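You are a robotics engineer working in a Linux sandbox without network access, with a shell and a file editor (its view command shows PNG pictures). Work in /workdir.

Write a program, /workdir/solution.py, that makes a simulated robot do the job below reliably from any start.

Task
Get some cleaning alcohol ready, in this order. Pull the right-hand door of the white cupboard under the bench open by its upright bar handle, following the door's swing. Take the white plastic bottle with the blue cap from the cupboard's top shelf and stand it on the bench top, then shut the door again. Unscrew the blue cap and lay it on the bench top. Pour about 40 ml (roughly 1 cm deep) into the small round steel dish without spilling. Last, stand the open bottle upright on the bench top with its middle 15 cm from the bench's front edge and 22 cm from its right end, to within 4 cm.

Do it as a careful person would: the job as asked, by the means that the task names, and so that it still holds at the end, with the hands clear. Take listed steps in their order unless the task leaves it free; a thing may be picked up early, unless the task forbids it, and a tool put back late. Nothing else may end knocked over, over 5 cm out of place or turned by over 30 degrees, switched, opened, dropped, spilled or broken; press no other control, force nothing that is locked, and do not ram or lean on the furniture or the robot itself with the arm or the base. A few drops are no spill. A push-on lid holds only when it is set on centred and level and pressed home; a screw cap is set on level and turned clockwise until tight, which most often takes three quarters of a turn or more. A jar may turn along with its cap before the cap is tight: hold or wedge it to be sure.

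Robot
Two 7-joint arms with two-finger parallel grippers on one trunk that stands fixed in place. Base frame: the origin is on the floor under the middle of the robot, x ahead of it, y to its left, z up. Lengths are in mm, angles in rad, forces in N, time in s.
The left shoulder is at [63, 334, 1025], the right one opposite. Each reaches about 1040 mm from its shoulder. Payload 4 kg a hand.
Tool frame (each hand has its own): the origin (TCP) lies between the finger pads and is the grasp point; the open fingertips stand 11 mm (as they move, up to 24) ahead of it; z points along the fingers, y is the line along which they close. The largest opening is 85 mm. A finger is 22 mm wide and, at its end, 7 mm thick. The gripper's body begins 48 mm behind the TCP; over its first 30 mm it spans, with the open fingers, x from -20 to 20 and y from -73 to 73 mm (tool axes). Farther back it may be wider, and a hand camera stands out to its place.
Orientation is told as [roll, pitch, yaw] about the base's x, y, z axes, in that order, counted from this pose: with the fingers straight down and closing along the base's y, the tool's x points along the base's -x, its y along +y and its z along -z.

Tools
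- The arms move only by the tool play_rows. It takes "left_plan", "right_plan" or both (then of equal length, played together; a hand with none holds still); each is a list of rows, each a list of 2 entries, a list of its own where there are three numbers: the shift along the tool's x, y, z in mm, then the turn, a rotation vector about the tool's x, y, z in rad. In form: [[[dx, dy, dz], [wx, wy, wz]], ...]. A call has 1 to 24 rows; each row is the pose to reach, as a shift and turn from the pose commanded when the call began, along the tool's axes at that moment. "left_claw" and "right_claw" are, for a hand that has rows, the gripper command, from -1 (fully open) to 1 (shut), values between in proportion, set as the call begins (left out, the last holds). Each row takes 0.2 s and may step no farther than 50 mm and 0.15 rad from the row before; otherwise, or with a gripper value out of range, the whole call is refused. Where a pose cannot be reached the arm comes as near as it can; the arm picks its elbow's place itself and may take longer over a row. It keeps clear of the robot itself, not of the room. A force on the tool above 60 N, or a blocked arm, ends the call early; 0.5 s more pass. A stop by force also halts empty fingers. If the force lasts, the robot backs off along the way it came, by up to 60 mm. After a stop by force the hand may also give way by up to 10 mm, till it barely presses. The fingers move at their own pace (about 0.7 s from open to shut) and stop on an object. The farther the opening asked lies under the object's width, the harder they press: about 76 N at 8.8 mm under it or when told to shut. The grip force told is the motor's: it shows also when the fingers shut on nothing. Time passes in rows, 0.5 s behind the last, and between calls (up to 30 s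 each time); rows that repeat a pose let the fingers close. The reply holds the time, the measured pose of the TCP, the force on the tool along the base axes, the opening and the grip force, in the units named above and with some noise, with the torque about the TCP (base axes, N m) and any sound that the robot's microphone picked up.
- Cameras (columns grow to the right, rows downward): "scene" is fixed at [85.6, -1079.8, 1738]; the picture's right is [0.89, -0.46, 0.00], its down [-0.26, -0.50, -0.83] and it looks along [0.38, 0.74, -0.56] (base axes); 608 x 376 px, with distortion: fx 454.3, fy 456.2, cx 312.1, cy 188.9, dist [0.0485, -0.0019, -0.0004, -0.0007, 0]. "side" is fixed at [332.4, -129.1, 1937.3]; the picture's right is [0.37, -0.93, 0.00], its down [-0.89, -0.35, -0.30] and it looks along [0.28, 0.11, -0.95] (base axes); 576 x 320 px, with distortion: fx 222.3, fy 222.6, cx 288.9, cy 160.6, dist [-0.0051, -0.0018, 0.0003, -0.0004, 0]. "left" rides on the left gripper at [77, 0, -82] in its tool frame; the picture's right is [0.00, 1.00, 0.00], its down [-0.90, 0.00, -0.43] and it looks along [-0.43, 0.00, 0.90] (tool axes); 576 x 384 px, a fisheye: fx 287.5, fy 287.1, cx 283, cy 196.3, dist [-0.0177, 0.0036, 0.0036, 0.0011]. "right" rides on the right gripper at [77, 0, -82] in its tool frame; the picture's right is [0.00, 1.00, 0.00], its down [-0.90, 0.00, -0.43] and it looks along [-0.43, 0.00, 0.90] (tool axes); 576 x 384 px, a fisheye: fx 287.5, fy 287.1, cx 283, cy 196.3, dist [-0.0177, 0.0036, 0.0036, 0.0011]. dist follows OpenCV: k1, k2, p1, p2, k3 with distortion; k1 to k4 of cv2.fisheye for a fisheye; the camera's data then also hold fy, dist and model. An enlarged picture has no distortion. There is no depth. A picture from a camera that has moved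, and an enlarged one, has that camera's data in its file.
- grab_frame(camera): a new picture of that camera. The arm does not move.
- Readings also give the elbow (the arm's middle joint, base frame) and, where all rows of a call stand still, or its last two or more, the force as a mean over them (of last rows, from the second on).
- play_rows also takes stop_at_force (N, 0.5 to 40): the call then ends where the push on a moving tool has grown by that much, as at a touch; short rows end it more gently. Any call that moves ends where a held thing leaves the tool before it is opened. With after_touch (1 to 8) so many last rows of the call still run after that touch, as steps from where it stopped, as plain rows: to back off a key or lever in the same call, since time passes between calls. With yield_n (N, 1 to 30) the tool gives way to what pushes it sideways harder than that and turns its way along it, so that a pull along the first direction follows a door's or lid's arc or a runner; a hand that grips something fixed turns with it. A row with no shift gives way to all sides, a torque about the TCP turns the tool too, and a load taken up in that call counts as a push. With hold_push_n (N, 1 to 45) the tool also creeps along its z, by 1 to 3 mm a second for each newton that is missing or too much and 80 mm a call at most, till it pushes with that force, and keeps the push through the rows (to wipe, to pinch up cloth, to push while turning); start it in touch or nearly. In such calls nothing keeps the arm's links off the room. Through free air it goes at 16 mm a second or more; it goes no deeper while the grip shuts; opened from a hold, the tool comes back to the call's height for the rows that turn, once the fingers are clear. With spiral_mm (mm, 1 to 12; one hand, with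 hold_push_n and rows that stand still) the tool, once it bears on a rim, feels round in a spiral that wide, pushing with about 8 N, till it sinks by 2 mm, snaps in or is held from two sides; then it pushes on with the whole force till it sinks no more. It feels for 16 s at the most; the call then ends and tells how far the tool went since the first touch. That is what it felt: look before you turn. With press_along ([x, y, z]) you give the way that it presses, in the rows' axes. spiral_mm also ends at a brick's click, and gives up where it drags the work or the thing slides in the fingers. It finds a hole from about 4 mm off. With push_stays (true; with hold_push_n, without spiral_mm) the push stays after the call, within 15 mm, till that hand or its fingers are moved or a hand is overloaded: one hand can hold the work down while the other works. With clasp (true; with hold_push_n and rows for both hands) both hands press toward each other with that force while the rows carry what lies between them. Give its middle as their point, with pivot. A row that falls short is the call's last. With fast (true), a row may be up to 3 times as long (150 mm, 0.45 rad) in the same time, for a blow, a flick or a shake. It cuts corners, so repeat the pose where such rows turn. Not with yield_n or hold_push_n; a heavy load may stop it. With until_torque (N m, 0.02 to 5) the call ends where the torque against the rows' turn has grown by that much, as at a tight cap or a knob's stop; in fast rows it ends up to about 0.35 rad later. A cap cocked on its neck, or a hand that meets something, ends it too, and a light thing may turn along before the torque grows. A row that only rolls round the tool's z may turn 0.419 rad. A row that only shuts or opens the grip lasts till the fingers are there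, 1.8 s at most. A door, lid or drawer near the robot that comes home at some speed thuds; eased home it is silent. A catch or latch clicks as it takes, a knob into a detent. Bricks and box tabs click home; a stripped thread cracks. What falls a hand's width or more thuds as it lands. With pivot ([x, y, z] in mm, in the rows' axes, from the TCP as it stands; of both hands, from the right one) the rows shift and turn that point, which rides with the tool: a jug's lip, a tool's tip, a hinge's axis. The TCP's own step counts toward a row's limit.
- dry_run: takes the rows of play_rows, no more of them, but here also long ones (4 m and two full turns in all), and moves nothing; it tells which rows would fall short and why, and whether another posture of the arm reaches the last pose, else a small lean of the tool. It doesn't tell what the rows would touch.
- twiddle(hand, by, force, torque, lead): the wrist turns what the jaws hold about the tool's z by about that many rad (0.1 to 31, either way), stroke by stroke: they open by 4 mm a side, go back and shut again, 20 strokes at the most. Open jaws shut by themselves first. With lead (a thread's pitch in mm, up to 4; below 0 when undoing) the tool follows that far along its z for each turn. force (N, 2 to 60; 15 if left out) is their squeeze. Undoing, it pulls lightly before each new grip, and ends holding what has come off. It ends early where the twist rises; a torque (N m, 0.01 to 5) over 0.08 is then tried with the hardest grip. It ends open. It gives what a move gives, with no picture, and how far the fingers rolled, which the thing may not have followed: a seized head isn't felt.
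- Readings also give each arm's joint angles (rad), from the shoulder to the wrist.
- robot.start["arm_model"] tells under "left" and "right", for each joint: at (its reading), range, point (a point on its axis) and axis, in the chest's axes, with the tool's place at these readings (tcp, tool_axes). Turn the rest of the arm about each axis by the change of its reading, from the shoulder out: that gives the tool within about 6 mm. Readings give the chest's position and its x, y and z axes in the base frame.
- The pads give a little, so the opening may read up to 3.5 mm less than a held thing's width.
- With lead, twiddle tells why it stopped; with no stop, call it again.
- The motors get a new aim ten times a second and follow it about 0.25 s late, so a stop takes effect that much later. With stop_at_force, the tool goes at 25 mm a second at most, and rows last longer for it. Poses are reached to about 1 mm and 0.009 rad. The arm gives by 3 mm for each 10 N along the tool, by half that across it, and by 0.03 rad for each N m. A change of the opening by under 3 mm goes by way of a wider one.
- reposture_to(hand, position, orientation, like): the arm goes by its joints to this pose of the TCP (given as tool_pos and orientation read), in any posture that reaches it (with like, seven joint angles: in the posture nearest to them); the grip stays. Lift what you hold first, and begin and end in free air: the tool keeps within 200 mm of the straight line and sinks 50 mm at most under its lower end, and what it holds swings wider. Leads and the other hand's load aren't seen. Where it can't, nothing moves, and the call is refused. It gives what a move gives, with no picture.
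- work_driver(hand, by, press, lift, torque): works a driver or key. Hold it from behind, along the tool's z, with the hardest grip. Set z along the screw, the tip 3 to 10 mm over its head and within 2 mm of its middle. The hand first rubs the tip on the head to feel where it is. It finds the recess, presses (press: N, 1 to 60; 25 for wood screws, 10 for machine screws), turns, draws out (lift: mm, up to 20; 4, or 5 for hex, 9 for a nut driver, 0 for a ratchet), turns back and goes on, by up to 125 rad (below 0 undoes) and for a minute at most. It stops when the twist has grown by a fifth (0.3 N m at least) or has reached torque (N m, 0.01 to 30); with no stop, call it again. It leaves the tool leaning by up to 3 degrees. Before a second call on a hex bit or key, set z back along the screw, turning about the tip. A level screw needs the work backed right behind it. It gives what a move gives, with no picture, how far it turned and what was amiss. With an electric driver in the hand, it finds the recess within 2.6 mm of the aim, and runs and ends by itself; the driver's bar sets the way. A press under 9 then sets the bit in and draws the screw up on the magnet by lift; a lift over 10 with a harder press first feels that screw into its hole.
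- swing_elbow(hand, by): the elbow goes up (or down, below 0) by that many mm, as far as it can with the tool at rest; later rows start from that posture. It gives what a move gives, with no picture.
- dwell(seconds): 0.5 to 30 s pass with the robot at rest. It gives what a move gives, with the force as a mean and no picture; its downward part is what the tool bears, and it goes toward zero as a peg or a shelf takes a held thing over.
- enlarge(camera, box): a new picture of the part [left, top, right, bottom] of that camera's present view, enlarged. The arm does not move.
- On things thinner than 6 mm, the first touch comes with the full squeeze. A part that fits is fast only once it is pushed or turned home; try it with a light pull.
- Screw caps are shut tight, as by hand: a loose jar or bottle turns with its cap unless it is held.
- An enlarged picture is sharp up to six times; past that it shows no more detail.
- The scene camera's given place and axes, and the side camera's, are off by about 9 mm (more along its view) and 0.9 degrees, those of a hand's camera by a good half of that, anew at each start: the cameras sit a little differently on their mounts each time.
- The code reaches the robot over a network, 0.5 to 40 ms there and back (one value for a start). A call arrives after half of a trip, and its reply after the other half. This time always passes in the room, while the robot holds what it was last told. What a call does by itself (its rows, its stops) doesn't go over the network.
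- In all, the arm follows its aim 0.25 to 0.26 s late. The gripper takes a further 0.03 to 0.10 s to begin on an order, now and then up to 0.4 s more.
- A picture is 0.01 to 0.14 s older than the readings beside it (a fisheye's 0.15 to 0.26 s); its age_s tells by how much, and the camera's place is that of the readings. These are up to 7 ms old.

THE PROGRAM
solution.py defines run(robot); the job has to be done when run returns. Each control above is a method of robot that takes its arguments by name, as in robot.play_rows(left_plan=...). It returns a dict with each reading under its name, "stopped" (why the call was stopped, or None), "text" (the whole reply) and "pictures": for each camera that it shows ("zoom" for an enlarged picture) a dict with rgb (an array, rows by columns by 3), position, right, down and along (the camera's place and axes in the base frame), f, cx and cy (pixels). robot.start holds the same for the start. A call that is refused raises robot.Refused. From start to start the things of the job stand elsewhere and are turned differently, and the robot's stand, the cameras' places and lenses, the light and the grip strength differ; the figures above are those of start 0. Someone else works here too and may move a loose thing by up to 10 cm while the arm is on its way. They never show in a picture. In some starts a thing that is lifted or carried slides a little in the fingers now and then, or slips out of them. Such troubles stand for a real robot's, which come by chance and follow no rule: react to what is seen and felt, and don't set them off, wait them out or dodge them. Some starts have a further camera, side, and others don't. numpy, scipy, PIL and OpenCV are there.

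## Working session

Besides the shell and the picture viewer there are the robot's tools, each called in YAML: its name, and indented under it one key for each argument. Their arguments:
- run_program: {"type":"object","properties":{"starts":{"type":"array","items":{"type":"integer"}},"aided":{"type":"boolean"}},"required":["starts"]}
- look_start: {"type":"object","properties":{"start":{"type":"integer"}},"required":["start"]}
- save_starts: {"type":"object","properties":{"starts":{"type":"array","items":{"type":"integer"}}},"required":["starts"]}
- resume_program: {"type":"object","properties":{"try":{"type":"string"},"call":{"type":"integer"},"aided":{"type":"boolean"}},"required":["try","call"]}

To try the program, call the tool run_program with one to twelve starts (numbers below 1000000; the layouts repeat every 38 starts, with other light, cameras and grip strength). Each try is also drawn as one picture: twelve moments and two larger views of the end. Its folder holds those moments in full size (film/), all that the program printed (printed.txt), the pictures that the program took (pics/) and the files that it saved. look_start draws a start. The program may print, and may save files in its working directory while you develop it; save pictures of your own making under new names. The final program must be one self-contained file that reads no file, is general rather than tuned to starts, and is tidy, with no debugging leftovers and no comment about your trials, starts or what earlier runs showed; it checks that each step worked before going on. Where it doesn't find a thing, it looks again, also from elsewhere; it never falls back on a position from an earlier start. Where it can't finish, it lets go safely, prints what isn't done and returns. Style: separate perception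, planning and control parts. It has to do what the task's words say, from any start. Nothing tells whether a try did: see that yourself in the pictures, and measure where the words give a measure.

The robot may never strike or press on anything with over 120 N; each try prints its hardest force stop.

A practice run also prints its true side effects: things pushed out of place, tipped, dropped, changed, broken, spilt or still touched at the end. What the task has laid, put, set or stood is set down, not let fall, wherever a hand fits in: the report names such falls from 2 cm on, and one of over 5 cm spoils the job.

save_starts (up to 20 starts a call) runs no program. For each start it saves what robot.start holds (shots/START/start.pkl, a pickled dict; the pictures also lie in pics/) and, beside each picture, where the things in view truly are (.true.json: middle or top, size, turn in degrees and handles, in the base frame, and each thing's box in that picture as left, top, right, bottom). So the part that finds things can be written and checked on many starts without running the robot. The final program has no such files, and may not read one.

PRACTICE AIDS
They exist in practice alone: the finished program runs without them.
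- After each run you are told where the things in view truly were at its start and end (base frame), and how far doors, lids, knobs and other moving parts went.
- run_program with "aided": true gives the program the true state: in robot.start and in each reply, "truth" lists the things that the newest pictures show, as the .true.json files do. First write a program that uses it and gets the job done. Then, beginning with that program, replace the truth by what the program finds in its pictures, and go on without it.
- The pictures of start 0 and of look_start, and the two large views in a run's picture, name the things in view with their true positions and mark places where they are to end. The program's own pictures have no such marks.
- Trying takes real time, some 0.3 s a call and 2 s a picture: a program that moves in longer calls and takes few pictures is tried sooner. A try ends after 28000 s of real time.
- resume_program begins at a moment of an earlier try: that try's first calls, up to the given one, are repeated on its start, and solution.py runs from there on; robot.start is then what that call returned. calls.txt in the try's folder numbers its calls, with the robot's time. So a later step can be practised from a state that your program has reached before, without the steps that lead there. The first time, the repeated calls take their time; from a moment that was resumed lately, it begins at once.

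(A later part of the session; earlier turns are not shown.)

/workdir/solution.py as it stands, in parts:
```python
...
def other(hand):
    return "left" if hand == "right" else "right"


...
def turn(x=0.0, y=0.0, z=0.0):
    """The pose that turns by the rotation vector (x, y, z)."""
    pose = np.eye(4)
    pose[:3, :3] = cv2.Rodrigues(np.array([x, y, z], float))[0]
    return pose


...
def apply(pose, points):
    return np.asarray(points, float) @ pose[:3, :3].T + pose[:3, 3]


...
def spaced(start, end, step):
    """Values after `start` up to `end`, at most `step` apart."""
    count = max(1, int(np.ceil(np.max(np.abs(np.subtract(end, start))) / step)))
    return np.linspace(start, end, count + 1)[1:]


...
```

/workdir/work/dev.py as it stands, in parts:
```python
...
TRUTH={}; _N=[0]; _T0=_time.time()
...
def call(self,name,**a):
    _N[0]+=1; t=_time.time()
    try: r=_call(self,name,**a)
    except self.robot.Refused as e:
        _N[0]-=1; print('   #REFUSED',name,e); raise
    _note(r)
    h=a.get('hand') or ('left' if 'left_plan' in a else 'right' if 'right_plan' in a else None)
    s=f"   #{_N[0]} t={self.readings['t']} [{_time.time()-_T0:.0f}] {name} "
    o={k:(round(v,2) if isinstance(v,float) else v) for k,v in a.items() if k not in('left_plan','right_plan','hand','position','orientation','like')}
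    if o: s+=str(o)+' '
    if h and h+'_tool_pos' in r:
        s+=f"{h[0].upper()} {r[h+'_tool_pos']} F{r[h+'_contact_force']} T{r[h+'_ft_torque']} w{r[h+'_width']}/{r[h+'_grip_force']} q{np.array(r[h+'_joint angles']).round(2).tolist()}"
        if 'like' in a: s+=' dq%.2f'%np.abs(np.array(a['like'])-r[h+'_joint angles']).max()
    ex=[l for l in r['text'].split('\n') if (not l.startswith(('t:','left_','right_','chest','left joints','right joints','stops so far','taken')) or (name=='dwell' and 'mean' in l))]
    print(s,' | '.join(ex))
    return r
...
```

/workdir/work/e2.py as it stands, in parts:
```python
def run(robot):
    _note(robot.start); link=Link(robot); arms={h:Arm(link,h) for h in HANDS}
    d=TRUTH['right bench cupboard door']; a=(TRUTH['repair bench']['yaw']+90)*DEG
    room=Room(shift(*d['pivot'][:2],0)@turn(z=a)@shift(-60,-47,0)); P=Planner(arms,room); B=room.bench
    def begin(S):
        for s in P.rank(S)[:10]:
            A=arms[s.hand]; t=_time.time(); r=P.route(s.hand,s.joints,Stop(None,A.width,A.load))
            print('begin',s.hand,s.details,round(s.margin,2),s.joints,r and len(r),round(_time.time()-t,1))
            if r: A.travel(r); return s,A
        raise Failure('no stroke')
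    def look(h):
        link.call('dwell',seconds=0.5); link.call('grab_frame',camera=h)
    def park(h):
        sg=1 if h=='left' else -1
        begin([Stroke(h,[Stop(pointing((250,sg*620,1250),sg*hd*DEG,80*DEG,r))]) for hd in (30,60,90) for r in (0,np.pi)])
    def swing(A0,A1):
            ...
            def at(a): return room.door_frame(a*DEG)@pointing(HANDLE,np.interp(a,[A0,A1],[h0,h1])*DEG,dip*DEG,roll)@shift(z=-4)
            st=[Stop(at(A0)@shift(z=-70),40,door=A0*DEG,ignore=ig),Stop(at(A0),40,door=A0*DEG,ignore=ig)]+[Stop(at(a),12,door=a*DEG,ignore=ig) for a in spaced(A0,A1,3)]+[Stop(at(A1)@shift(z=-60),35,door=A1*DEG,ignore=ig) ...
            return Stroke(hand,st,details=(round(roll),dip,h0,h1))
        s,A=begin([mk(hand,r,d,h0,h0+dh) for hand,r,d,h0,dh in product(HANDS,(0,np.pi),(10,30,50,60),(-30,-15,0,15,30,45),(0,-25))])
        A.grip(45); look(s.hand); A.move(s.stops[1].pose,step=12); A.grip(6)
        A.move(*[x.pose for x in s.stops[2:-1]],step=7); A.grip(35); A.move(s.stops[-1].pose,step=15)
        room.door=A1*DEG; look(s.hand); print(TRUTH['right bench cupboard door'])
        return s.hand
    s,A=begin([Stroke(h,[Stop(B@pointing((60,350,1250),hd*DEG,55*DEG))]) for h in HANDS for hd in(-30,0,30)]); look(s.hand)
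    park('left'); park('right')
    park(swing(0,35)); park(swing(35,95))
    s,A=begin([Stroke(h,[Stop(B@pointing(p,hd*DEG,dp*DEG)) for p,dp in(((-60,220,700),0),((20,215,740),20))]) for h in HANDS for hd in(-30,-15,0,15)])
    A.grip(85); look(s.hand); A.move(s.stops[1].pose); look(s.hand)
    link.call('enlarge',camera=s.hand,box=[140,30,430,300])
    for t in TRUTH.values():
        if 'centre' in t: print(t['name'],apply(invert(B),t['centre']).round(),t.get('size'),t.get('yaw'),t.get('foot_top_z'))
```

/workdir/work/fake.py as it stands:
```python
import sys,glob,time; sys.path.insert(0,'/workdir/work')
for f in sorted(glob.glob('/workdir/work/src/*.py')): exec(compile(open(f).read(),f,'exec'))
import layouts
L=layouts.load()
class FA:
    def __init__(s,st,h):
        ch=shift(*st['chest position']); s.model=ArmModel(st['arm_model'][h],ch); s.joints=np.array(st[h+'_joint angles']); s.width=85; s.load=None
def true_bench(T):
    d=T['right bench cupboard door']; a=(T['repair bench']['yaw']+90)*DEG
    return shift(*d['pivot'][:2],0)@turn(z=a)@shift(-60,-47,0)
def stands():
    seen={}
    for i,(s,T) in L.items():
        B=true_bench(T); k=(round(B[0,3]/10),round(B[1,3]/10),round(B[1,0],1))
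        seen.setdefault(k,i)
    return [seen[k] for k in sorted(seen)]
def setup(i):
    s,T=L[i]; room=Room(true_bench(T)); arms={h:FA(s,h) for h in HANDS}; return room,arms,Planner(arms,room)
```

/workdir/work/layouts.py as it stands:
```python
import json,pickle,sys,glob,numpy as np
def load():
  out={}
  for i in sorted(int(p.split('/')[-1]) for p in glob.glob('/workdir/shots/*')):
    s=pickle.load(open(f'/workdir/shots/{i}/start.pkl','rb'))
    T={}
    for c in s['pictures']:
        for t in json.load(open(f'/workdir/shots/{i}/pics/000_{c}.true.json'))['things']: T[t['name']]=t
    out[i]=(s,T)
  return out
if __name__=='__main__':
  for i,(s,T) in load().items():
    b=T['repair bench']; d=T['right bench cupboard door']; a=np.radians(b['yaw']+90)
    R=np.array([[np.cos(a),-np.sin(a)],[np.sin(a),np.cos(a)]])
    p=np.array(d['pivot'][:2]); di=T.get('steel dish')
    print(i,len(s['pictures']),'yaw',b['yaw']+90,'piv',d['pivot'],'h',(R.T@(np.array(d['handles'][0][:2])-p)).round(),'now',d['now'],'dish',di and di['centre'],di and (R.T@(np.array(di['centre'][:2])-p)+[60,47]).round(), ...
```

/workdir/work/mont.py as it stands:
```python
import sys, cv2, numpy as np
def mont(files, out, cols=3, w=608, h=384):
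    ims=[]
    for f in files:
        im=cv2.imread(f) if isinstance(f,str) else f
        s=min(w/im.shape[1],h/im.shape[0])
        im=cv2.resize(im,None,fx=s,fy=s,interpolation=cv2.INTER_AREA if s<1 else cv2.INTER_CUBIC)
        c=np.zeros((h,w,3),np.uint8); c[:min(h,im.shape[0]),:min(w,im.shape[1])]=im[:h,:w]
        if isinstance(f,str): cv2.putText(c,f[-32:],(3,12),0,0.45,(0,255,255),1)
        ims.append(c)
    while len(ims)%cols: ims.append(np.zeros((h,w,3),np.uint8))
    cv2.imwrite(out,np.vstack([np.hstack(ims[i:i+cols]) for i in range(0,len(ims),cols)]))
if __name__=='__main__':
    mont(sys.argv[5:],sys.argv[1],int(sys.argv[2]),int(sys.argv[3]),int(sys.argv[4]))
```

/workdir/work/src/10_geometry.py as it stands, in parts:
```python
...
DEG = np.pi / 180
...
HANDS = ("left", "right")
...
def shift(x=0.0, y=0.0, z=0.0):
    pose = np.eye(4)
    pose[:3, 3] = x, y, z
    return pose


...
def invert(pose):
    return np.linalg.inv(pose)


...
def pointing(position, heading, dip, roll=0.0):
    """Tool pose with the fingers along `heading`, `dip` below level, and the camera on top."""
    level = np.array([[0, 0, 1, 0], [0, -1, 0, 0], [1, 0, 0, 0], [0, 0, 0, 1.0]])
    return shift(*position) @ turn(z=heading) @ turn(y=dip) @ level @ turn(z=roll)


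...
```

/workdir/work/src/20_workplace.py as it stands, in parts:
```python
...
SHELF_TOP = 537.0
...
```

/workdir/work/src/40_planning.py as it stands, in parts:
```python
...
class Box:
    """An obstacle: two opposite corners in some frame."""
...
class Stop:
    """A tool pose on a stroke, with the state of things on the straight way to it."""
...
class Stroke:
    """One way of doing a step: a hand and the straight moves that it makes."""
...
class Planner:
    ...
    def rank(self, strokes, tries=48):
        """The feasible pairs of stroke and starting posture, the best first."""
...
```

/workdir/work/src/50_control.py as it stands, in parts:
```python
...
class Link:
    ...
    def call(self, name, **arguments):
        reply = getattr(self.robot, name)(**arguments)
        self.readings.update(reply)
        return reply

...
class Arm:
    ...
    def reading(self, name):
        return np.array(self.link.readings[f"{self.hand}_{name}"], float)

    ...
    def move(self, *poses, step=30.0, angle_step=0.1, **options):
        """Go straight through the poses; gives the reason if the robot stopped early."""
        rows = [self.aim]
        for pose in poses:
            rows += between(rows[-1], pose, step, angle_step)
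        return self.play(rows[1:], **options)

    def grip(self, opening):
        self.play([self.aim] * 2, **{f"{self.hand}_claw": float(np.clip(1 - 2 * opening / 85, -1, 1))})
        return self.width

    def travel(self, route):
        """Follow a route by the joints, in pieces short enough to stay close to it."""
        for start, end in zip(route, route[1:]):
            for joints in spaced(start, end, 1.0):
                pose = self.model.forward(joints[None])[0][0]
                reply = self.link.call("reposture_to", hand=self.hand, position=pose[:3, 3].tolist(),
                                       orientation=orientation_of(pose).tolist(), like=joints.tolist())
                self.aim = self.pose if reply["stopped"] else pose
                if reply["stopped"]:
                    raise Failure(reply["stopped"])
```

run_program:
  starts: [0,8,2,6]
  aided: true

```text
start 0: the program ran to its end; ended at 109 s after 54 calls; force stops 0; side effects: none; picture: runs/005_start0/film.png
truly, at the start (base frame, mm): right bench cupboard door middle [719.0, -224.0, 529.0], turned to 0.0 degrees (shut 0.0, open 108.0); repair bench top [920.0, 310.0, 940.0], turned -90.0 degrees; steel dish middle [748.0, 129.0, 956.0], turned -169.0 degrees
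truly, at the end (base frame, mm): right bench cupboard door middle [561.0, -377.0, 529.0], turned to 94.6 degrees (shut 0.0, open 108.0); alcohol bottle middle [805.0, -177.0, 611.0], turned -83.0 degrees; repair bench top [920.0, 310.0, 940.0], turned -90.0 degrees; steel dish middle [748.0, 129.0, 956.0], turned -169.0 degrees; lid middle [805.0, -177.0, 681.0], turned -84.0 degrees; frame kit box middle [857.0, -30.0, 558.0], turned -91.0 degrees; board brush middle [944.0, -152.0, 948.0], turned -86.0 degrees; left bench cupboard door middle [719.0, 74.0, 529.0], turned to 0.0 degrees (shut 0.0, open 108.0); propeller middle [949.0, -292.0, 942.0], turned -90.0 degrees; propeller middle [952.0, -367.0, 942.0], turned -65.0 degrees; brass tip cleaner middle [980.0, -45.0, 957.0], turned -90.0 degrees; frame kit box middle [869.0, 108.0, 558.0], turned -88.0 degrees; propeller middle [1026.0, -290.0, 942.0], turned -40.0 degrees; motor box middle [1067.0, -246.0, 580.0], turned -90.0 degrees; propeller middle [1028.0, -363.0, 942.0], turned -15.0 degrees; propeller box middle [1067.0, -246.0, 551.0], turned -89.0 degrees
truly, parts that move: right bench cupboard door turns from 0 (shut) to 108 (open) degrees: 0 at the start, 0 to 94.6 on the way, 94.6 at the end; left bench cupboard door turns from 0 (shut) to 108 (open) degrees: 0 at the start, 0 to 0 on the way, 0 at the end
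times; it has an f, cx and cy of its own
right bench cupboard door [-89.  43. 529.] None None None
steel dish [ 98. 549. 956.] [82.0, 80.0, 32.0] -169.0 [940.0, 972.0]
board brush [294. 268. 948.] [140.0, 14.0, 17.0] -86.0 [940.0, 957.0]
brass tip cleaner [330. 375. 957.] [66.0, 64.0, 35.0] -90.0 [940.0, 975.0]
propeller [378.  57. 942.] [52.0, 57.0, 5.0] -15.0 [940.0, 945.0]
red thumb nut [329. 870. 959.] [10.0, 10.0, 7.0] -88.0 [955.0, 962.0]
green circuit board [335. 690. 945.] [70.0, 50.0, 10.0] -85.0 [940.0, 950.0]
left bench cupboard door [ 69. 494. 529.] None None None
drone frame [345. 855. 951.] [108.0, 99.0, 22.0] -88.0 [940.0, 961.0]
alcohol bottle [155. 243. 611.] [52.0, 52.0, 148.0] -83.0 [537.0, 685.0]
lid [155. 243. 681.] [30.0, 30.0, 16.0] -84.0 [673.0, 689.0]
frame kit box [219. 528. 558.] [125.0, 150.0, 42.0] -88.0 [537.0, 579.0]
motor box [417. 174. 580.] [95.0, 70.0, 30.0] -90.0 [565.0, 595.0]
propeller box [417. 174. 551.] [110.0, 85.0, 28.0] -89.0 [537.0, 565.0]

start 8: the program crashed; ended at 96 s after 43 calls; force stops 0; side effects: none; picture: runs/005_start8/film.png
truly, at the start (base frame, mm): right bench cupboard door middle [569.0, -225.0, 529.0], turned to 0.0 degrees (shut 0.0, open 108.0); repair bench top [770.0, 310.0, 940.0], turned -90.0 degrees; steel dish middle [637.0, -102.0, 956.0], turned -56.0 degrees; brass tip cleaner middle [830.0, -45.0, 957.0], turned -90.0 degrees; board brush middle [794.0, -152.0, 948.0], turned -86.0 degrees
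truly, at the end (base frame, mm): right bench cupboard door middle [411.0, -378.0, 529.0], turned to 95.0 degrees (shut 0.0, open 108.0); repair bench top [770.0, 310.0, 940.0], turned -90.0 degrees; steel dish middle [637.0, -102.0, 956.0], turned -56.0 degrees
truly, parts that move: right bench cupboard door turns from 0 (shut) to 108 (open) degrees: 0 at the start, 0 to 95 on the way, 95 at the end; left bench cupboard door turns from 0 (shut) to 108 (open) degrees: 0 at the start, 0 to 0 on the way, 0 at the end
/0.0 q[-1.43, 1.83, -0.87, 2.32, -0.4, 0.12, 2.67] 
   #34 t=73.1 [58] play_rows {'right_claw': 0.86} R [382.6, -192.8, 783.3] F[1.0, 0.3, -0.6] T[0.1, -0.28, 0.0] w11.4/57.1 q[-1.44, 1.83, -0.87, 2.32, -0.4, 0.12, 2.67] 
   #35 t=78.5 [62] play_rows R [308.8, -331.8, 783.4] F[-2.4, 1.0, 0.2] T[0.06, -0.01, 0.2] w11.4/57.6 q[-1.4, 1.45, -0.64, 1.92, -0.18, 1.05, 2.55] 
   #36 t=82.2 [66] play_rows R [312.8, -437.4, 783.3] F[0.0, 1.8, 3.3] T[-0.05, 0.02, 0.29] w11.4/56.6 q[-1.28, 1.44, -0.61, 1.47, -0.06, 1.57, 2.51] 
   #37 t=83.5 [67] play_rows {'right_claw': 0.18} R [312.7, -437.6, 782.5] F[0.3, -0.4, 0.3] T[0.03, 0.01, -0.01] w35.1/0.0 q[-1.28, 1.44, -0.61, 1.48, -0.06, 1.56, 2.51] 
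   #38 t=84.9 [68] play_rows R [322.5, -495.8, 792.0] F[-0.3, 0.1, 0.0] T[-0.03, -0.01, 0.01] w35.1/0.1 q[-1.28, 1.46, -0.61, 1.28, -0.06, 1.75, 2.5] 
   #39 t=85.9 [68] dwell {'seconds': 0.5}  left_mean force: [-0.16, -0.17, 0.04] | right_mean force: [-0.03, -0.08, -0.26]
   #40 t=85.9 [69] grab_frame {'camera': 'right'}  
{'name': 'right bench cupboard door', 'centre': [411.0, -378.0, 529.0], 'handles': [[312.0, -434.0, 782.0]], 'moves': 'turns', 'axis': [0.0, 0.0, 1.0], 'pivot': [560.0, -374.0, 527.0], 'now': 95.0, 'shut_open': [0.0, 108.0]}
begin right None 0.83 [-1.58  0.01 -0.6   1.2   0.02  1.75 -0.06] 2 0.0
   #41 t=89.2 [71] reposture_to R [317.5, -612.5, 922.4] F[-0.2, -0.3, 0.1] T[-0.01, 0.03, -0.03] w35.1/0.0 q[-1.38, 0.98, -0.61, 1.25, -0.03, 1.75, 1.65] dq0.00 
   #42 t=92.4 [73] reposture_to R [287.0, -659.3, 1087.9] F[0.5, 0.4, 0.2] T[-0.02, 0.05, 0.02] w35.1/0.0 q[-1.45, 0.49, -0.55, 1.23, -0.02, 1.76, 0.81] dq0.06 
   #43 t=95.6 [75] reposture_to R [249.8, -619.9, 1249.9] F[-0.3, -0.2, -0.5] T[-0.01, 0.0, 0.02] w35.1/0.0 q[-1.47, 0.01, -0.48, 1.21, 0.02, 1.75, -0.06] dq0.11 
Traceback (most recent call last):
  File "solution.py", line 500, in run
    s,A=begin([Stroke(h,[Stop(B@pointing(p,hd*DEG,dp*DEG)) for p,dp in(((-60,220,700),0),((20,215,740),20))]) for h in HANDS for hd in(-30,-15,0,15)])
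        ~~~~~^^^^^^^^^^^^^^^^^^^^^^^^^^^^^^^^^^^^^^^^^^^^^^^^^^^^^^^^^^^^^^^^^^^^^^^^^^^^^^^^^^^^^^^^^^^^^^^^^^^^^^^^^^^^^^^^^^^^^^^^^^^^^^^^^^^^^^^^^
  File "solution.py", line 480, in begin
    raise Failure('no stroke')
<run_path>.Failure: no stroke

start 2: the program crashed; ended at 88 s after 40 calls; force stops 0; side effects: none; picture: runs/005_start2/film.png
truly, at the start (base frame, mm): right bench cupboard door middle [569.0, -25.0, 529.0], turned to 0.0 degrees (shut 0.0, open 108.0); repair bench top [770.0, 510.0, 940.0], turned -90.0 degrees; steel dish middle [552.0, 345.0, 956.0], turned 119.0 degrees
truly, at the end (base frame, mm): right bench cupboard door middle [411.0, -178.0, 529.0], turned to 95.0 degrees (shut 0.0, open 108.0); repair bench top [770.0, 510.0, 940.0], turned -90.0 degrees; steel dish middle [552.0, 345.0, 956.0], turned 119.0 degrees
truly, parts that move: right bench cupboard door turns from 0 (shut) to 108 (open) degrees: 0 at the start, 0 to 95.1 on the way, 95 at the end; left bench cupboard door turns from 0 (shut) to 108 (open) degrees: 0 at the start, 0 to 0 on the way, 0 at the end
0.02, 0.0] w45.1/0.1 q[0.69, 0.59, 0.48, 2.35, -1.73, 0.87, -0.45] 
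   #30 t=68.1 [53] dwell {'seconds': 0.5}  left_mean force: [-0.16, -0.18, -0.05] | right_mean force: [-0.02, -0.21, 0.27]
   #31 t=68.1 [54] grab_frame {'camera': 'right'}  
   #32 t=69.9 [55] play_rows R [385.1, 7.3, 785.3] F[0.0, 0.3, -0.4] T[-0.01, 0.0, 0.02] w45.1/0.1 q[0.76, 0.78, 0.42, 2.28, -1.96, 0.89, -0.36] 
   #33 t=71.4 [56] play_rows {'right_claw': 0.86} R [384.0, 8.5, 785.3] F[-1.8, 3.1, 0.3] T[-0.35, 0.27, 0.1] w11.4/60.5 q[0.76, 0.78, 0.42, 2.29, -1.96, 0.89, -0.35] 
   #34 t=76.7 [60] play_rows R [310.6, -130.5, 785.3] F[0.6, 0.4, 0.6] T[-0.06, 0.08, -0.01] w11.4/60.6 q[0.44, 0.81, 0.53, 2.24, -1.19, 1.11, -0.01] 
   #35 t=81.2 [64] play_rows R [314.3, -235.3, 785.5] F[-1.7, -0.5, -0.9] T[0.31, -0.2, -0.17] w11.4/60.4 q[0.32, 0.88, 0.59, 2.01, -0.77, 1.25, 0.14] 
   #36 t=82.3 [65] play_rows {'right_claw': 0.18} R [314.2, -235.2, 785.6] F[-0.3, 0.2, 0.1] T[-0.02, 0.0, 0.04] w35.0/0.1 q[0.32, 0.87, 0.59, 2.02, -0.78, 1.24, 0.15] 
   #37 t=83.6 [66] play_rows R [344.6, -260.1, 831.4] F[0.0, -0.3, 0.0] T[0.01, 0.01, 0.01] w35.0/0.2 q[0.3, 0.81, 0.65, 1.9, -0.68, 1.39, 0.08] 
   #38 t=84.6 [66] dwell {'seconds': 0.5}  left_mean force: [-0.1, 0.08, -0.03] | right_mean force: [-0.11, 0.09, -0.01]
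   #39 t=84.6 [67] grab_frame {'camera': 'right'}  
{'name': 'right bench cupboard door', 'centre': [411.0, -178.0, 529.0], 'handles': [[312.0, -234.0, 782.0]], 'moves': 'turns', 'axis': [0.0, 0.0, 1.0], 'pivot': [560.0, -174.0, 527.0], 'now': 95.0, 'shut_open': [0.0, 108.0]}
begin right None 0.83 [-0.13 -0.04  0.82  1.24  0.04  1.75 -0.08] 2 0.0
   #40 t=87.7 [69] reposture_to R [249.6, -620.0, 1250.1] F[0.2, -0.2, 0.4] T[0.03, 0.0, -0.02] w35.0/0.1 q[-0.1, -0.04, 0.85, 1.24, 0.05, 1.75, -0.09] dq0.03 
Traceback (most recent call last):
  File "solution.py", line 500, in run
    s,A=begin([Stroke(h,[Stop(B@pointing(p,hd*DEG,dp*DEG)) for p,dp in(((-60,220,700),0),((20,215,740),20))]) for h in HANDS for hd in(-30,-15,0,15)])
        ~~~~~^^^^^^^^^^^^^^^^^^^^^^^^^^^^^^^^^^^^^^^^^^^^^^^^^^^^^^^^^^^^^^^^^^^^^^^^^^^^^^^^^^^^^^^^^^^^^^^^^^^^^^^^^^^^^^^^^^^^^^^^^^^^^^^^^^^^^^^^^
  File "solution.py", line 480, in begin
    raise Failure('no stroke')
<run_path>.Failure: no stroke

start 6: the program crashed; ended at 105 s after 46 calls; force stops 0; side effects: none; picture: runs/005_start6/film.png
truly, at the start (base frame, mm): right bench cupboard door middle [632.0, 385.0, 529.0], turned to 0.0 degrees (shut 0.0, open 108.0); repair bench top [396.0, 905.0, 940.0], turned -45.0 degrees; steel dish middle [542.0, 694.0, 956.0], turned -107.0 degrees
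truly, at the end (base frame, mm): right bench cupboard door middle [627.0, 166.0, 529.0], turned to 94.5 degrees (shut 0.0, open 108.0); repair bench top [396.0, 905.0, 940.0], turned -45.0 degrees; steel dish middle [542.0, 694.0, 956.0], turned -107.0 degrees
truly, parts that move: right bench cupboard door turns from 0 (shut) to 108 (open) degrees: 0 at the start, 0 to 94.5 on the way, 94.5 at the end; left bench cupboard door turns from 0 (shut) to 108 (open) degrees: 0 at the start, 0 to 0 on the way, 0 at the end
.1, -0.27, -0.37]
   #41 t=91.9 [75] grab_frame {'camera': 'right'}  
{'name': 'right bench cupboard door', 'centre': [627.0, 166.0, 529.0], 'handles': [[596.0, 57.0, 782.0]], 'moves': 'turns', 'axis': [0.0, 0.0, 1.0], 'pivot': [731.0, 273.0, 527.0], 'now': 94.5, 'shut_open': [0.0, 108.0]}
begin right None 0.83 [-2.17  0.07 -1.27  1.19  0.09  1.75 -0.12] 2 0.0
   #42 t=94.6 [77] reposture_to R [560.4, -273.4, 1179.9] F[0.9, 0.3, -0.6] T[-0.02, -0.02, 0.02] w35.4/0.0 q[-2.35, -0.58, -1.72, 1.04, -0.63, 1.71, -0.55] dq0.04 
   #43 t=97.3 [78] reposture_to R [249.7, -620.9, 1250.1] F[-0.9, -0.7, 0.4] T[0.02, 0.02, -0.03] w35.4/0.1 q[-2.12, 0.06, -1.21, 1.19, 0.08, 1.75, -0.11] dq0.07 
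begin right None 1.0 [-1.86 -1.77 -2.38  1.31 -0.32 -1.31 -0.7 ] 4 0.6
   #44 t=101.2 [81] reposture_to R [523.0, -597.8, 1292.2] F[0.2, -0.3, 0.6] T[0.03, 0.03, 0.01] w35.4/0.0 q[-2.12, -0.1, -1.37, 1.44, -0.35, 0.87, -0.63] dq0.02 
   #45 t=104.5 [83] reposture_to R [623.6, -571.2, 1368.7] F[0.1, -0.5, 1.0] T[-0.02, -0.01, 0.0] w35.4/0.1 q[-2.1, -0.24, -1.55, 1.69, -0.78, -0.03, -1.15] dq0.03 
   #REFUSED reposture_to it found no way there; nothing moved
Traceback (most recent call last):
  File "solution.py", line 500, in run
    s,A=begin([Stroke(h,[Stop(B@pointing(p,hd*DEG,dp*DEG)) for p,dp in(((-60,220,700),0),((20,215,740),20))]) for h in HANDS for hd in(-30,-15,0,15)])
        ~~~~~^^^^^^^^^^^^^^^^^^^^^^^^^^^^^^^^^^^^^^^^^^^^^^^^^^^^^^^^^^^^^^^^^^^^^^^^^^^^^^^^^^^^^^^^^^^^^^^^^^^^^^^^^^^^^^^^^^^^^^^^^^^^^^^^^^^^^^^^^
  File "solution.py", line 479, in begin
    if r: A.travel(r); return s,A
          ~~~~~~~~^^^
  File "solution.py", line 439, in travel
    reply = self.link.call("reposture_to", hand=self.hand, position=pose[:3, 3].tolist(),
  File "solution.py", line 456, in call
    try: r=_call(self,name,**a)
           ~~~~~^^^^^^^^^^^^^^^
  File "solution.py", line 376, in call
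    reply = getattr(self.robot, name)(**arguments)
Refused: it found no way there; nothing moved
```

```bash
cd /workdir/runs; for d in 00[5-8]*; do echo == $d; grep -v '^   #[0-9]' $d/printed.txt | cut -c1-150 | grep -v -E "^\{|door|propeller|pencil|iron|drone|lead"; grep -E 'stopped|heard' $d/printed.txt | cut -c1-250; grep '^   #' $d/printed.txt | tail -1; ls $d/pics/*.png | tail -3; done
```

```text
== 005_start0
begin right None 1.0 [ 0.43  0.61  0.32  0.53 -0.36  1.43  0.25] 2 0.0
begin left None 0.83 [-0.58 -0.02  0.39  1.23  0.02  1.75 -0.07] 2 0.0
begin right None 0.83 [-0.16 -0.03  0.8   1.24  0.04  1.75 -0.08] 2 0.0
begin left (3, 30, 0, -25) 0.98 [1.12 1.04 0.19 1.54 1.64 0.71 0.64] 3 0.1
begin left None 0.83 [-0.19 -0.03  0.77  1.24  0.04  1.75 -0.08] 3 0.1
begin right (3, 60, 15, -10) 0.9 [ 0.42  0.56  0.59  2.17 -1.43  0.72 -0.97] 5 0.0
begin right None 0.83 [-0.36 -0.02  0.61  1.24  0.03  1.75 -0.07] 2 0.0
begin left None 1.0 [ 1.43  1.75  0.71  1.44 -0.88 -1.04 -0.49] 3 0.1
steel dish [ 98. 549. 956.] [82.0, 80.0, 32.0] -169.0 [940.0, 972.0]
board brush [294. 268. 948.] [140.0, 14.0, 17.0] -86.0 [940.0, 957.0]
brass tip cleaner [330. 375. 957.] [66.0, 64.0, 35.0] -90.0 [940.0, 975.0]
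red thumb nut [329. 870. 959.] [10.0, 10.0, 7.0] -88.0 [955.0, 962.0]
green circuit board [335. 690. 945.] [70.0, 50.0, 10.0] -85.0 [940.0, 950.0]
alcohol bottle [155. 243. 611.] [52.0, 52.0, 148.0] -83.0 [537.0, 685.0]
lid [155. 243. 681.] [30.0, 30.0, 16.0] -84.0 [673.0, 689.0]
frame kit box [219. 528. 558.] [125.0, 150.0, 42.0] -88.0 [537.0, 579.0]
motor box [417. 174. 580.] [95.0, 70.0, 30.0] -90.0 [565.0, 595.0]
                                                                                                                                                      
   #54 t=108.9 [87] enlarge {'camera': 'left', 'box': [140, 30, 430, 300]}  1.56 times; it has an f, cx and cy of its own
005_start0/pics/066_left.png
005_start0/pics/069_left.png
005_start0/pics/070_zoom.png
== 005_start2
begin left None 1.0 [ 1.32  0.29  1.44  1.27 -0.62  1.3   0.57] 2 0.0
begin left None 0.83 [ 1.32  0.04  2.42  1.24 -0.03  1.75  0.04] 2 0.0
begin right None 0.84 [-0.33 -0.03  0.64  1.24  0.03  1.75 -0.07] 2 0.0
begin right (3, 30, -15, -40) 0.87 [ 1.15  1.04 -0.24  1.6   1.44  1.28  0.55] 3 0.2
begin right None 0.83 [-0.04 -0.04  0.9   1.24  0.05  1.75 -0.09] 3 0.1
begin right (3, 50, 45, 45) 0.39 [ 0.68  0.59  0.46  2.36 -1.74  0.86 -0.44] 3 0.1
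begin right None 0.83 [-0.13 -0.04  0.82  1.24  0.04  1.75 -0.08] 2 0.0
Traceback (most recent call last):
  File "solution.py", line 500, in run
    s,A=begin([Stroke(h,[Stop(B@pointing(p,hd*DEG,dp*DEG)) for p,dp in(((-60,220,700),0),((20,215,740),20))]) for h in HANDS for hd in(-30,-15,0,15)])
        ~~~~~^^^^^^^^^^^^^^^^^^^^^^^^^^^^^^^^^^^^^^^^^^^^^^^^^^^^^^^^^^^^^^^^^^^^^^^^^^^^^^^^^^^^^^^^^^^^^^^^^^^^^^^^^^^^^^^^^^^^^^^^^^^^^^^^^^^^^^^^^
  File "solution.py", line 480, in begin
    raise Failure('no stroke')
<run_path>.Failure: no stroke
   #40 t=87.7 [69] reposture_to R [249.6, -620.0, 1250.1] F[0.2, -0.2, 0.4] T[0.03, 0.0, -0.02] w35.0/0.1 q[-0.1, -0.04, 0.85, 1.24, 0.05, 1.75, -0.09] dq0.03 
005_start2/pics/029_right.png
005_start2/pics/041_right.png
005_start2/pics/051_right.png
== 005_start6
begin left None 1.0 [-0.23  0.28 -0.4   1.08  0.72  1.69 -1.33] 2 0.0
begin left None 0.84 [-0.85 -0.01  0.13  1.23  0.01  1.75 -0.06] 2 0.0
begin right None 0.84 [-0.19 -0.03  0.77  1.24  0.04  1.75 -0.08] 2 0.0
begin right (0, 10, 0, 0) 1.0 [ 1.43  1.34  0.42  1.46 -0.54 -0.88 -0.17] 3 0.0
begin right None 0.84 [-1.56  0.01 -0.58  1.21  0.02  1.75 -0.06] 2 0.0
begin right (3, 60, 0, -25) 1.0 [-1.89 -1.04 -2.19  1.34 -1.42  1.05 -1.72] 3 0.0
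begin right None 0.83 [-2.17  0.07 -1.27  1.19  0.09  1.75 -0.12] 2 0.0
begin right None 1.0 [-1.86 -1.77 -2.38  1.31 -0.32 -1.31 -0.7 ] 4 0.6
   #REFUSED reposture_to it found no way there; nothing moved
Traceback (most recent call last):
  File "solution.py", line 500, in run
    s,A=begin([Stroke(h,[Stop(B@pointing(p,hd*DEG,dp*DEG)) for p,dp in(((-60,220,700),0),((20,215,740),20))]) for h in HANDS for hd in(-30,-15,0,15)])
        ~~~~~^^^^^^^^^^^^^^^^^^^^^^^^^^^^^^^^^^^^^^^^^^^^^^^^^^^^^^^^^^^^^^^^^^^^^^^^^^^^^^^^^^^^^^^^^^^^^^^^^^^^^^^^^^^^^^^^^^^^^^^^^^^^^^^^^^^^^^^^^
  File "solution.py", line 479, in begin
    if r: A.travel(r); return s,A
          ~~~~~~~~^^^
  File "solution.py", line 439, in travel
    reply = self.link.call("reposture_to", hand=self.hand, position=pose[:3, 3].tolist(),
  File "solution.py", line 456, in call
    try: r=_call(self,name,**a)
           ~~~~~^^^^^^^^^^^^^^^
  File "solution.py", line 376, in call
    reply = getattr(self.robot, name)(**arguments)
Refused: it found no way there; nothing moved
   #REFUSED reposture_to it found no way there; nothing moved
005_start6/pics/030_right.png
005_start6/pics/044_right.png
005_start6/pics/055_right.png
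== 005_start8
begin left None 1.0 [ 0.95  0.41  0.42  0.88 -0.12  1.27 -0.09] 2 0.0
begin left None 0.83 [-0.06 -0.04  0.88  1.24  0.05  1.75 -0.09] 2 0.0
begin right None 0.74 [1.16 0.01 2.13 1.22 0.09 1.78 2.57] 2 0.0
begin left (3, 30, -15, -40) 0.87 [1.21 0.91 0.01 2.04 2.1  0.93 0.19] 3 1.0
begin left None 0.83 [ 0.09 -0.05  1.01  1.24  0.07  1.75 -0.1 ] 3 0.3
begin right (0, 10, 30, 5) 0.58 [-1.55  1.63 -0.75  2.29 -0.43  0.4   2.72] 3 0.0
begin right None 0.83 [-1.58  0.01 -0.6   1.2   0.02  1.75 -0.06] 2 0.0
Traceback (most recent call last):
  File "solution.py", line 500, in run
    s,A=begin([Stroke(h,[Stop(B@pointing(p,hd*DEG,dp*DEG)) for p,dp in(((-60,220,700),0),((20,215,740),20))]) for h in HANDS for hd in(-30,-15,0,15)])
        ~~~~~^^^^^^^^^^^^^^^^^^^^^^^^^^^^^^^^^^^^^^^^^^^^^^^^^^^^^^^^^^^^^^^^^^^^^^^^^^^^^^^^^^^^^^^^^^^^^^^^^^^^^^^^^^^^^^^^^^^^^^^^^^^^^^^^^^^^^^^^^
  File "solution.py", line 480, in begin
    raise Failure('no stroke')
<run_path>.Failure: no stroke
   #43 t=95.6 [75] reposture_to R [249.8, -619.9, 1249.9] F[-0.3, -0.2, -0.5] T[-0.01, 0.0, 0.02] w35.1/0.0 q[-1.47, 0.01, -0.48, 1.21, 0.02, 1.75, -0.06] dq0.11 
005_start8/pics/028_left.png
005_start8/pics/042_right.png
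005_start8/pics/052_right.png
```

```bash
cd /workdir/runs/005_start0/pics && ls *.png | tr '\n' ' '; python3 /workdir/work/mont.py /workdir/work/m.png 2 720 480 $(ls *_right.png | sed -n 2p) 066_left.png 069_left.png 070_zoom.png
```

```text
000_left.png 000_right.png 000_scene.png 000_side.png 006_right.png 021_left.png 030_left.png 044_right.png 055_right.png 066_left.png 069_left.png 070_zoom.png 
```

View /workdir/work/m.png

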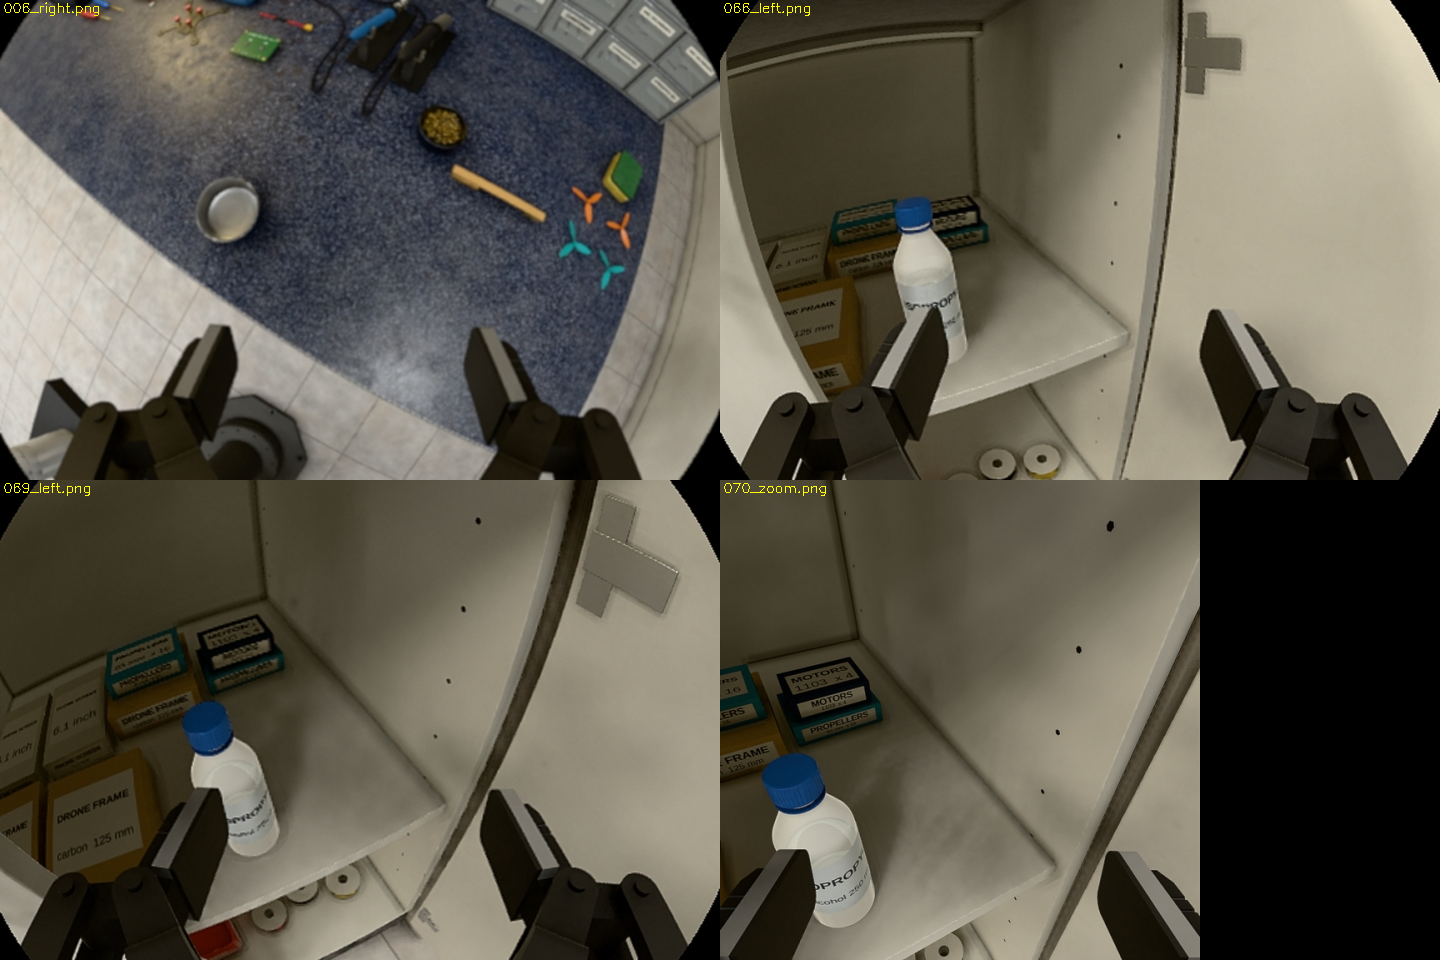

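```bash
cd /workdir && python3 - <<'E'
s=open('work/src/20_workplace.py').read()
s=s.replace('''                ("wall"''','''                ("stock", Box(self.bench, (125, 322, SHELF_TOP), (800, 700, 582))),
                ("stock", Box(self.bench, (350, 0, SHELF_TOP), (800, 700, 630))),
                ("wall"''')
open('work/src/20_workplace.py','w').write(s)
E
cat > /tmp/t.py <<'E'
exec(open('/workdir/work/fake.py').read())
for i in [8,2,12,5,0,1,6]:
    room,arms,P=setup(i); t=time.time(); room.door=95*DEG; B=room.bench
    ig=('other arm','shelf')
    for u,v in((155,243),(140,130),(250,150),(250,280)):
        def mk(hand,roll,dip,hd):
            g=B@pointing((u,v,537+70),hd*DEG,dip*DEG,roll); load=invert(g)@B@shift(u,v,537)
            return Stroke(hand,[Stop(g@shift(z=-70),ignore=ig[:1]),Stop(g,ignore=ig[:1]),Stop(shift(z=40)@g,52,load,ignore=ig)],details=(hand[0],round(roll),dip,hd))
        R=P.rank([mk(*a) for a in product(HANDS,(0,np.pi),(0,10,20,30),(-40,-30,-20,-10,0,10,20))],30)
        R.sort(key=lambda r:-r.margin); seen={}
        for r in R: seen.setdefault(r.details[:2],(r.details[2:],round(float(r.margin),2)))
        print(i,(u,v),seen)
E
python3 /tmp/t.py
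```

```text
8 (155, 243) {('l', 3): ((30, 10), 1.0), ('r', 0): ((10, 0), 1.0), ('r', 3): ((30, 0), 1.0), ('l', 0): ((30, 0), 1.0)}
8 (140, 130) {('l', 0): ((30, -40), 0.64), ('l', 3): ((30, -40), 0.64), ('r', 3): ((30, -40), 0.64), ('r', 0): ((30, -40), 0.64)}
8 (250, 150) {('r', 0): ((30, -20), 1.0), ('l', 0): ((30, -20), 0.94), ('l', 3): ((30, -20), 0.94), ('r', 3): ((30, -20), 0.94)}
8 (250, 280) {('r', 0): ((20, 20), 0.37), ('r', 3): ((30, 20), 0.36)}
2 (155, 243) {('r', 3): ((30, 0), 1.0), ('r', 0): ((20, 10), 1.0), ('l', 0): ((20, 0), 1.0), ('l', 3): ((30, 10), 1.0)}
2 (140, 130) {('l', 0): ((30, -40), 0.64), ('r', 3): ((30, -40), 0.64), ('r', 0): ((30, -40), 0.64), ('l', 3): ((30, -40), 0.64)}
2 (250, 150) {('l', 0): ((20, -20), 1.0), ('r', 0): ((30, -20), 1.0), ('r', 3): ((30, -20), 0.94), ('l', 3): ((30, -20), 0.94)}
2 (250, 280) {('r', 0): ((20, 20), 0.37), ('l', 0): ((20, 20), 0.37), ('r', 3): ((30, 20), 0.36), ('l', 3): ((30, 20), 0.36)}
12 (155, 243) {('l', 3): ((30, 10), 1.0), ('r', 3): ((30, 0), 1.0), ('l', 0): ((30, 0), 1.0), ('r', 0): ((10, 10), 1.0)}
12 (140, 130) {('l', 0): ((30, -40), 0.64), ('l', 3): ((30, -40), 0.64), ('r', 3): ((30, -40), 0.64), ('r', 0): ((30, -40), 0.64)}
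12 (250, 150) {('r', 0): ((30, -20), 1.0), ('l', 0): ((30, -20), 0.98), ('l', 3): ((30, -20), 0.94), ('r', 3): ((30, -20), 0.94)}
12 (250, 280) {('r', 0): ((20, 20), 0.37), ('r', 3): ((30, 20), 0.36)}
5 (155, 243) {('l', 3): ((30, 10), 1.0), ('r', 3): ((30, 0), 1.0), ('r', 0): ((20, 0), 1.0), ('l', 0): ((30, 0), 1.0)}
5 (140, 130) {('l', 3): ((30, -40), 0.64), ('l', 0): ((30, -40), 0.64), ('r', 3): ((30, -40), 0.64), ('r', 0): ((30, -40), 0.64)}
5 (250, 150) {('r', 0): ((30, -20), 1.0), ('r', 3): ((30, -20), 0.94), ('l', 3): ((30, -20), 0.92), ('l', 0): ((30, -20), 0.92)}
5 (250, 280) {('r', 0): ((20, 20), 0.37), ('r', 3): ((30, 20), 0.36)}
0 (155, 243) {('r', 3): ((30, 0), 1.0), ('r', 0): ((20, 0), 1.0), ('l', 0): ((20, -10), 0.46), ('l', 3): ((20, -10), 0.46)}
0 (140, 130) {('r', 0): ((30, -40), 0.64), ('r', 3): ((30, -40), 0.64)}
0 (250, 150) {('r', 0): ((30, -20), 1.0), ('r', 3): ((30, -20), 0.94)}
0 (250, 280) {('r', 0): ((20, 20), 0.37), ('r', 3): ((30, 20), 0.36)}
1 (155, 243) {('r', 3): ((30, 0), 1.0), ('r', 0): ((10, 10), 1.0), ('l', 0): ((20, -10), 0.46), ('l', 3): ((20, -10), 0.46)}
1 (140, 130) {('r', 3): ((30, -40), 0.64), ('r', 0): ((30, -40), 0.64)}
1 (250, 150) {('r', 0): ((30, -20), 1.0), ('r', 3): ((30, -20), 0.94)}
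1 (250, 280) {('r', 0): ((20, 20), 0.37), ('r', 3): ((30, 20), 0.36)}
6 (155, 243) {('l', 0): ((30, 10), 1.0), ('l', 3): ((30, 0), 1.0)}
6 (140, 130) {('l', 3): ((30, -40), 0.64), ('l', 0): ((30, -40), 0.64)}
6 (250, 150) {('l', 0): ((30, -20), 1.0), ('l', 3): ((30, -10), 0.88)}
6 (250, 280) {('l', 0): ((20, 20), 0.37), ('l', 3): ((30, 20), 0.36)}
```

```bash
cd /workdir && python3 - <<'E'
s=open('work/dev.py').read()
s=s.replace("print('   #REFUSED',name,e)","print('   #REFUSED',name,e,np.round(a.get('like',0),2),np.round(a.get('position',0)))")
open('work/dev.py','w').write(s)
s=open('work/src/50_control.py').read()
s=s.replace("spaced(start, end, 1.0)","spaced(start, end, 0.6)")
open('work/src/50_control.py','w').write(s)
s=open('work/e2.py').read()
s=s[:s.index("    s,A=begin([Stroke(h,[Stop(B@pointing((60,350")]
s=s.replace("def run(robot):","def run(robot):\n    try: main(robot)\n    except Exception:\n        import traceback; print(traceback.format_exc())\n    print(' '*1500)\ndef main(robot):")
s+='''
    def pos(n): return apply(invert(B),TRUTH[n]['centre'])
    def show():
        for n in('alcohol bottle','lid','steel dish'): print(TRUTH.get(n))
    park('left'); park('right')
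    park(swing(0,35)); park(swing(35,95))
    s,A=begin([Stroke(h,[Stop(B@pointing(p,hd*DEG,dp*DEG)) for p in((40,215,700),(155,220,620))]) for h in HANDS for hd in(-30,-15,0,15) for dp in(20,30)])
    A.grip(85); look(s.hand); show(); u,v,_=pos('alcohol bottle'); print('BOTTLE',u,v)
    room.things['bottle']=Box(B@shift(u,v,537),(-24,-24,0),(24,24,152))
    def mk(hand,dip,hd):
        g=B@pointing((u,v,537+66),hd*DEG,dip*DEG)@shift(z=-3); load=invert(g)@B@shift(u,v,537); ig=('bottle','shelf')
        return Stroke(hand,[Stop(g@shift(z=-70)),Stop(g,ignore=ig[:1]),Stop(shift(z=30)@g,52,load,ignore=ig),Stop(B@pointing((60,230,690),hd*DEG,dip*DEG),52,load,ignore=ig[:1])],details=(dip,hd))
    s,A=begin([mk(*a) for a in product([s.hand],(10,20,30),(-40,-30,-20,-10,0,10,20))]); h=s.hand
    look(h); A.move(s.stops[1].pose,step=12); look(h); A.grip(46); A.load=s.stops[2].load; del room.things['bottle']
    A.move(s.stops[2].pose,step=8); look(h); A.move(s.stops[3].pose,step=20); show()
    du,dv,_=pos('steel dish'); room.things['dish']=Box(B@shift(du,dv,940),(-40,-40,0),(40,40,32))
    su,sv=80,(300 if abs(dv-300)>140 else dv-150 if dv>300 else dv+150)
    def mk(hd):
        g=B@shift(su,sv,940)@turn(z=hd*DEG)@invert(A.load)
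        return Stroke(h,[Stop(shift(z=60)@g,52,A.load),Stop(g,52),Stop(g@shift(z=-80))],details=hd)
    s,A=begin([mk(hd) for hd in range(-60,61,15)]); look(h)
    A.move(shift(z=15)@s.stops[1].pose,step=12); A.move(shift(z=-10)@s.stops[1].pose,step=2,stop_at_force=4); A.grip(85); A.load=None; A.move(s.stops[2].pose,step=15); look(h); show()
    su,sv,_=pos('alcohol bottle'); room.things['bottle']=Box(B@shift(su,sv,940),(-24,-24,0),(24,24,152))
    park(h); park(swing(95,35)); park(swing(35,0))
    def tipped(hd,side,th,load):
        z=max(1012,940+15+148*np.cos(th)+14*np.sin(th)+30*np.cos(th)**2)
        az=(hd+side)*DEG
        return B@shift(du,dv,z)@turn(z=az)@shift(-8)@turn(y=th)@shift(-12,0,-148)@turn(z=-side*DEG)@invert(load)
    def mk(hand,dip,hd,dh,side):
        foot=B@shift(su,sv,940)@turn(z=hd*DEG); g=foot@pointing((0,0,66),0,dip*DEG)@shift(z=-3); load=invert(g)@foot; ig=('bottle',)
        return Stroke(hand,[Stop(g@shift(z=-70)),Stop(g,ignore=ig),Stop(shift(z=50)@g,52,ignore=ig)]+[Stop(tipped(hd+dh,side,t*DEG,load),52,load,ignore=ig) for t in (0,30,60,80,100)],details=(dip,hd,dh,side))
    s,A=begin([mk(*a) for a in product(HANDS,(8,),range(-60,61,20),(-20,0,20),(-90,-70,70,90))]); h=s.hand; hold=s
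    A.grip(85); look(h); A.move(s.stops[1].pose,step=12); look(h); A.grip(45); look(h); del room.things['bottle']; A.load=hold.stops[-1].load
    cu,cv_,cz=pos('lid'); ig=('other arm',)
    s,C=begin([Stroke(other(h),[Stop(B@pointing((cu,cv_,cz+90),hd*DEG,90*DEG),60),Stop(B@pointing((cu,cv_,cz+14),hd*DEG,90*DEG),50,ignore=ig)],details=hd) for hd in(hold.details[1]+90,hold.details[1]-90)])
    C.grip(55); look(s.hand); C.move(s.stops[1].pose,step=10); look(s.hand); look(h); link.call('grab_frame',camera='scene')
    C.grip(27); link.call('dwell',seconds=1)
    for i in range(3):
        r=link.call('twiddle',hand=s.hand,by=-12,force=40,lead=-3); print(r['text'].split('chest axes')[1]); look(h); show()
        if C.reading('grip_force')>5: break
    C.move(shift(z=50)@C.aim,step=5); look(h); show()
    C.move(shift(*B[:3,:3]@(30,-130,0))@C.aim); C.move(shift(z=-165)@C.aim,step=15); C.move(shift(z=-50)@C.aim,step=2,stop_at_force=4); C.grip(50); C.move(shift(z=100)@C.aim); look(s.hand); show()
    park(s.hand)
    _,hd,dh,side=hold.details
    try: begin([Stroke(s.hand,[Stop(B@pointing((du,dv,960),a*DEG,d*DEG)@turn(y=0.44)@shift(-77,0,-200))]) for a in((hd+side+180+k) for k in(-60,-30,0,30,60)) for d in(40,55)])
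    except Failure: pass
    A.move(hold.stops[2].pose,step=10); link.call('dwell',seconds=30)
    A.move(*[tipped(hd+dh,side,t*DEG,A.load) for t in (0,10,20,30,40,50)],step=15,angle_step=.05); link.call('dwell',seconds=30); look(h); look(other(h)); show()
    for t in range(58,90,3):
        A.move(tipped(hd+dh,side,t*DEG,A.load),angle_step=.01); print('TILT',t); link.call('dwell',seconds=15); link.call('grab_frame',camera=h); link.call('grab_frame',camera=other(h)); show()
    A.move(*[tipped(hd+dh,side,t*DEG,A.load) for t in (70,60,50)],step=15,angle_step=.05); link.call('dwell',seconds=30)
    A.move(*[tipped(hd+dh,side,t*DEG,A.load) for t in (40,20,0)],step=15,angle_step=.05); link.call('dwell',seconds=30)
'''
open('work/e3.py','w').write(s)
E
cat work/src/*.py work/dev.py work/e3.py > solution.py
```

```text
(no output)
```

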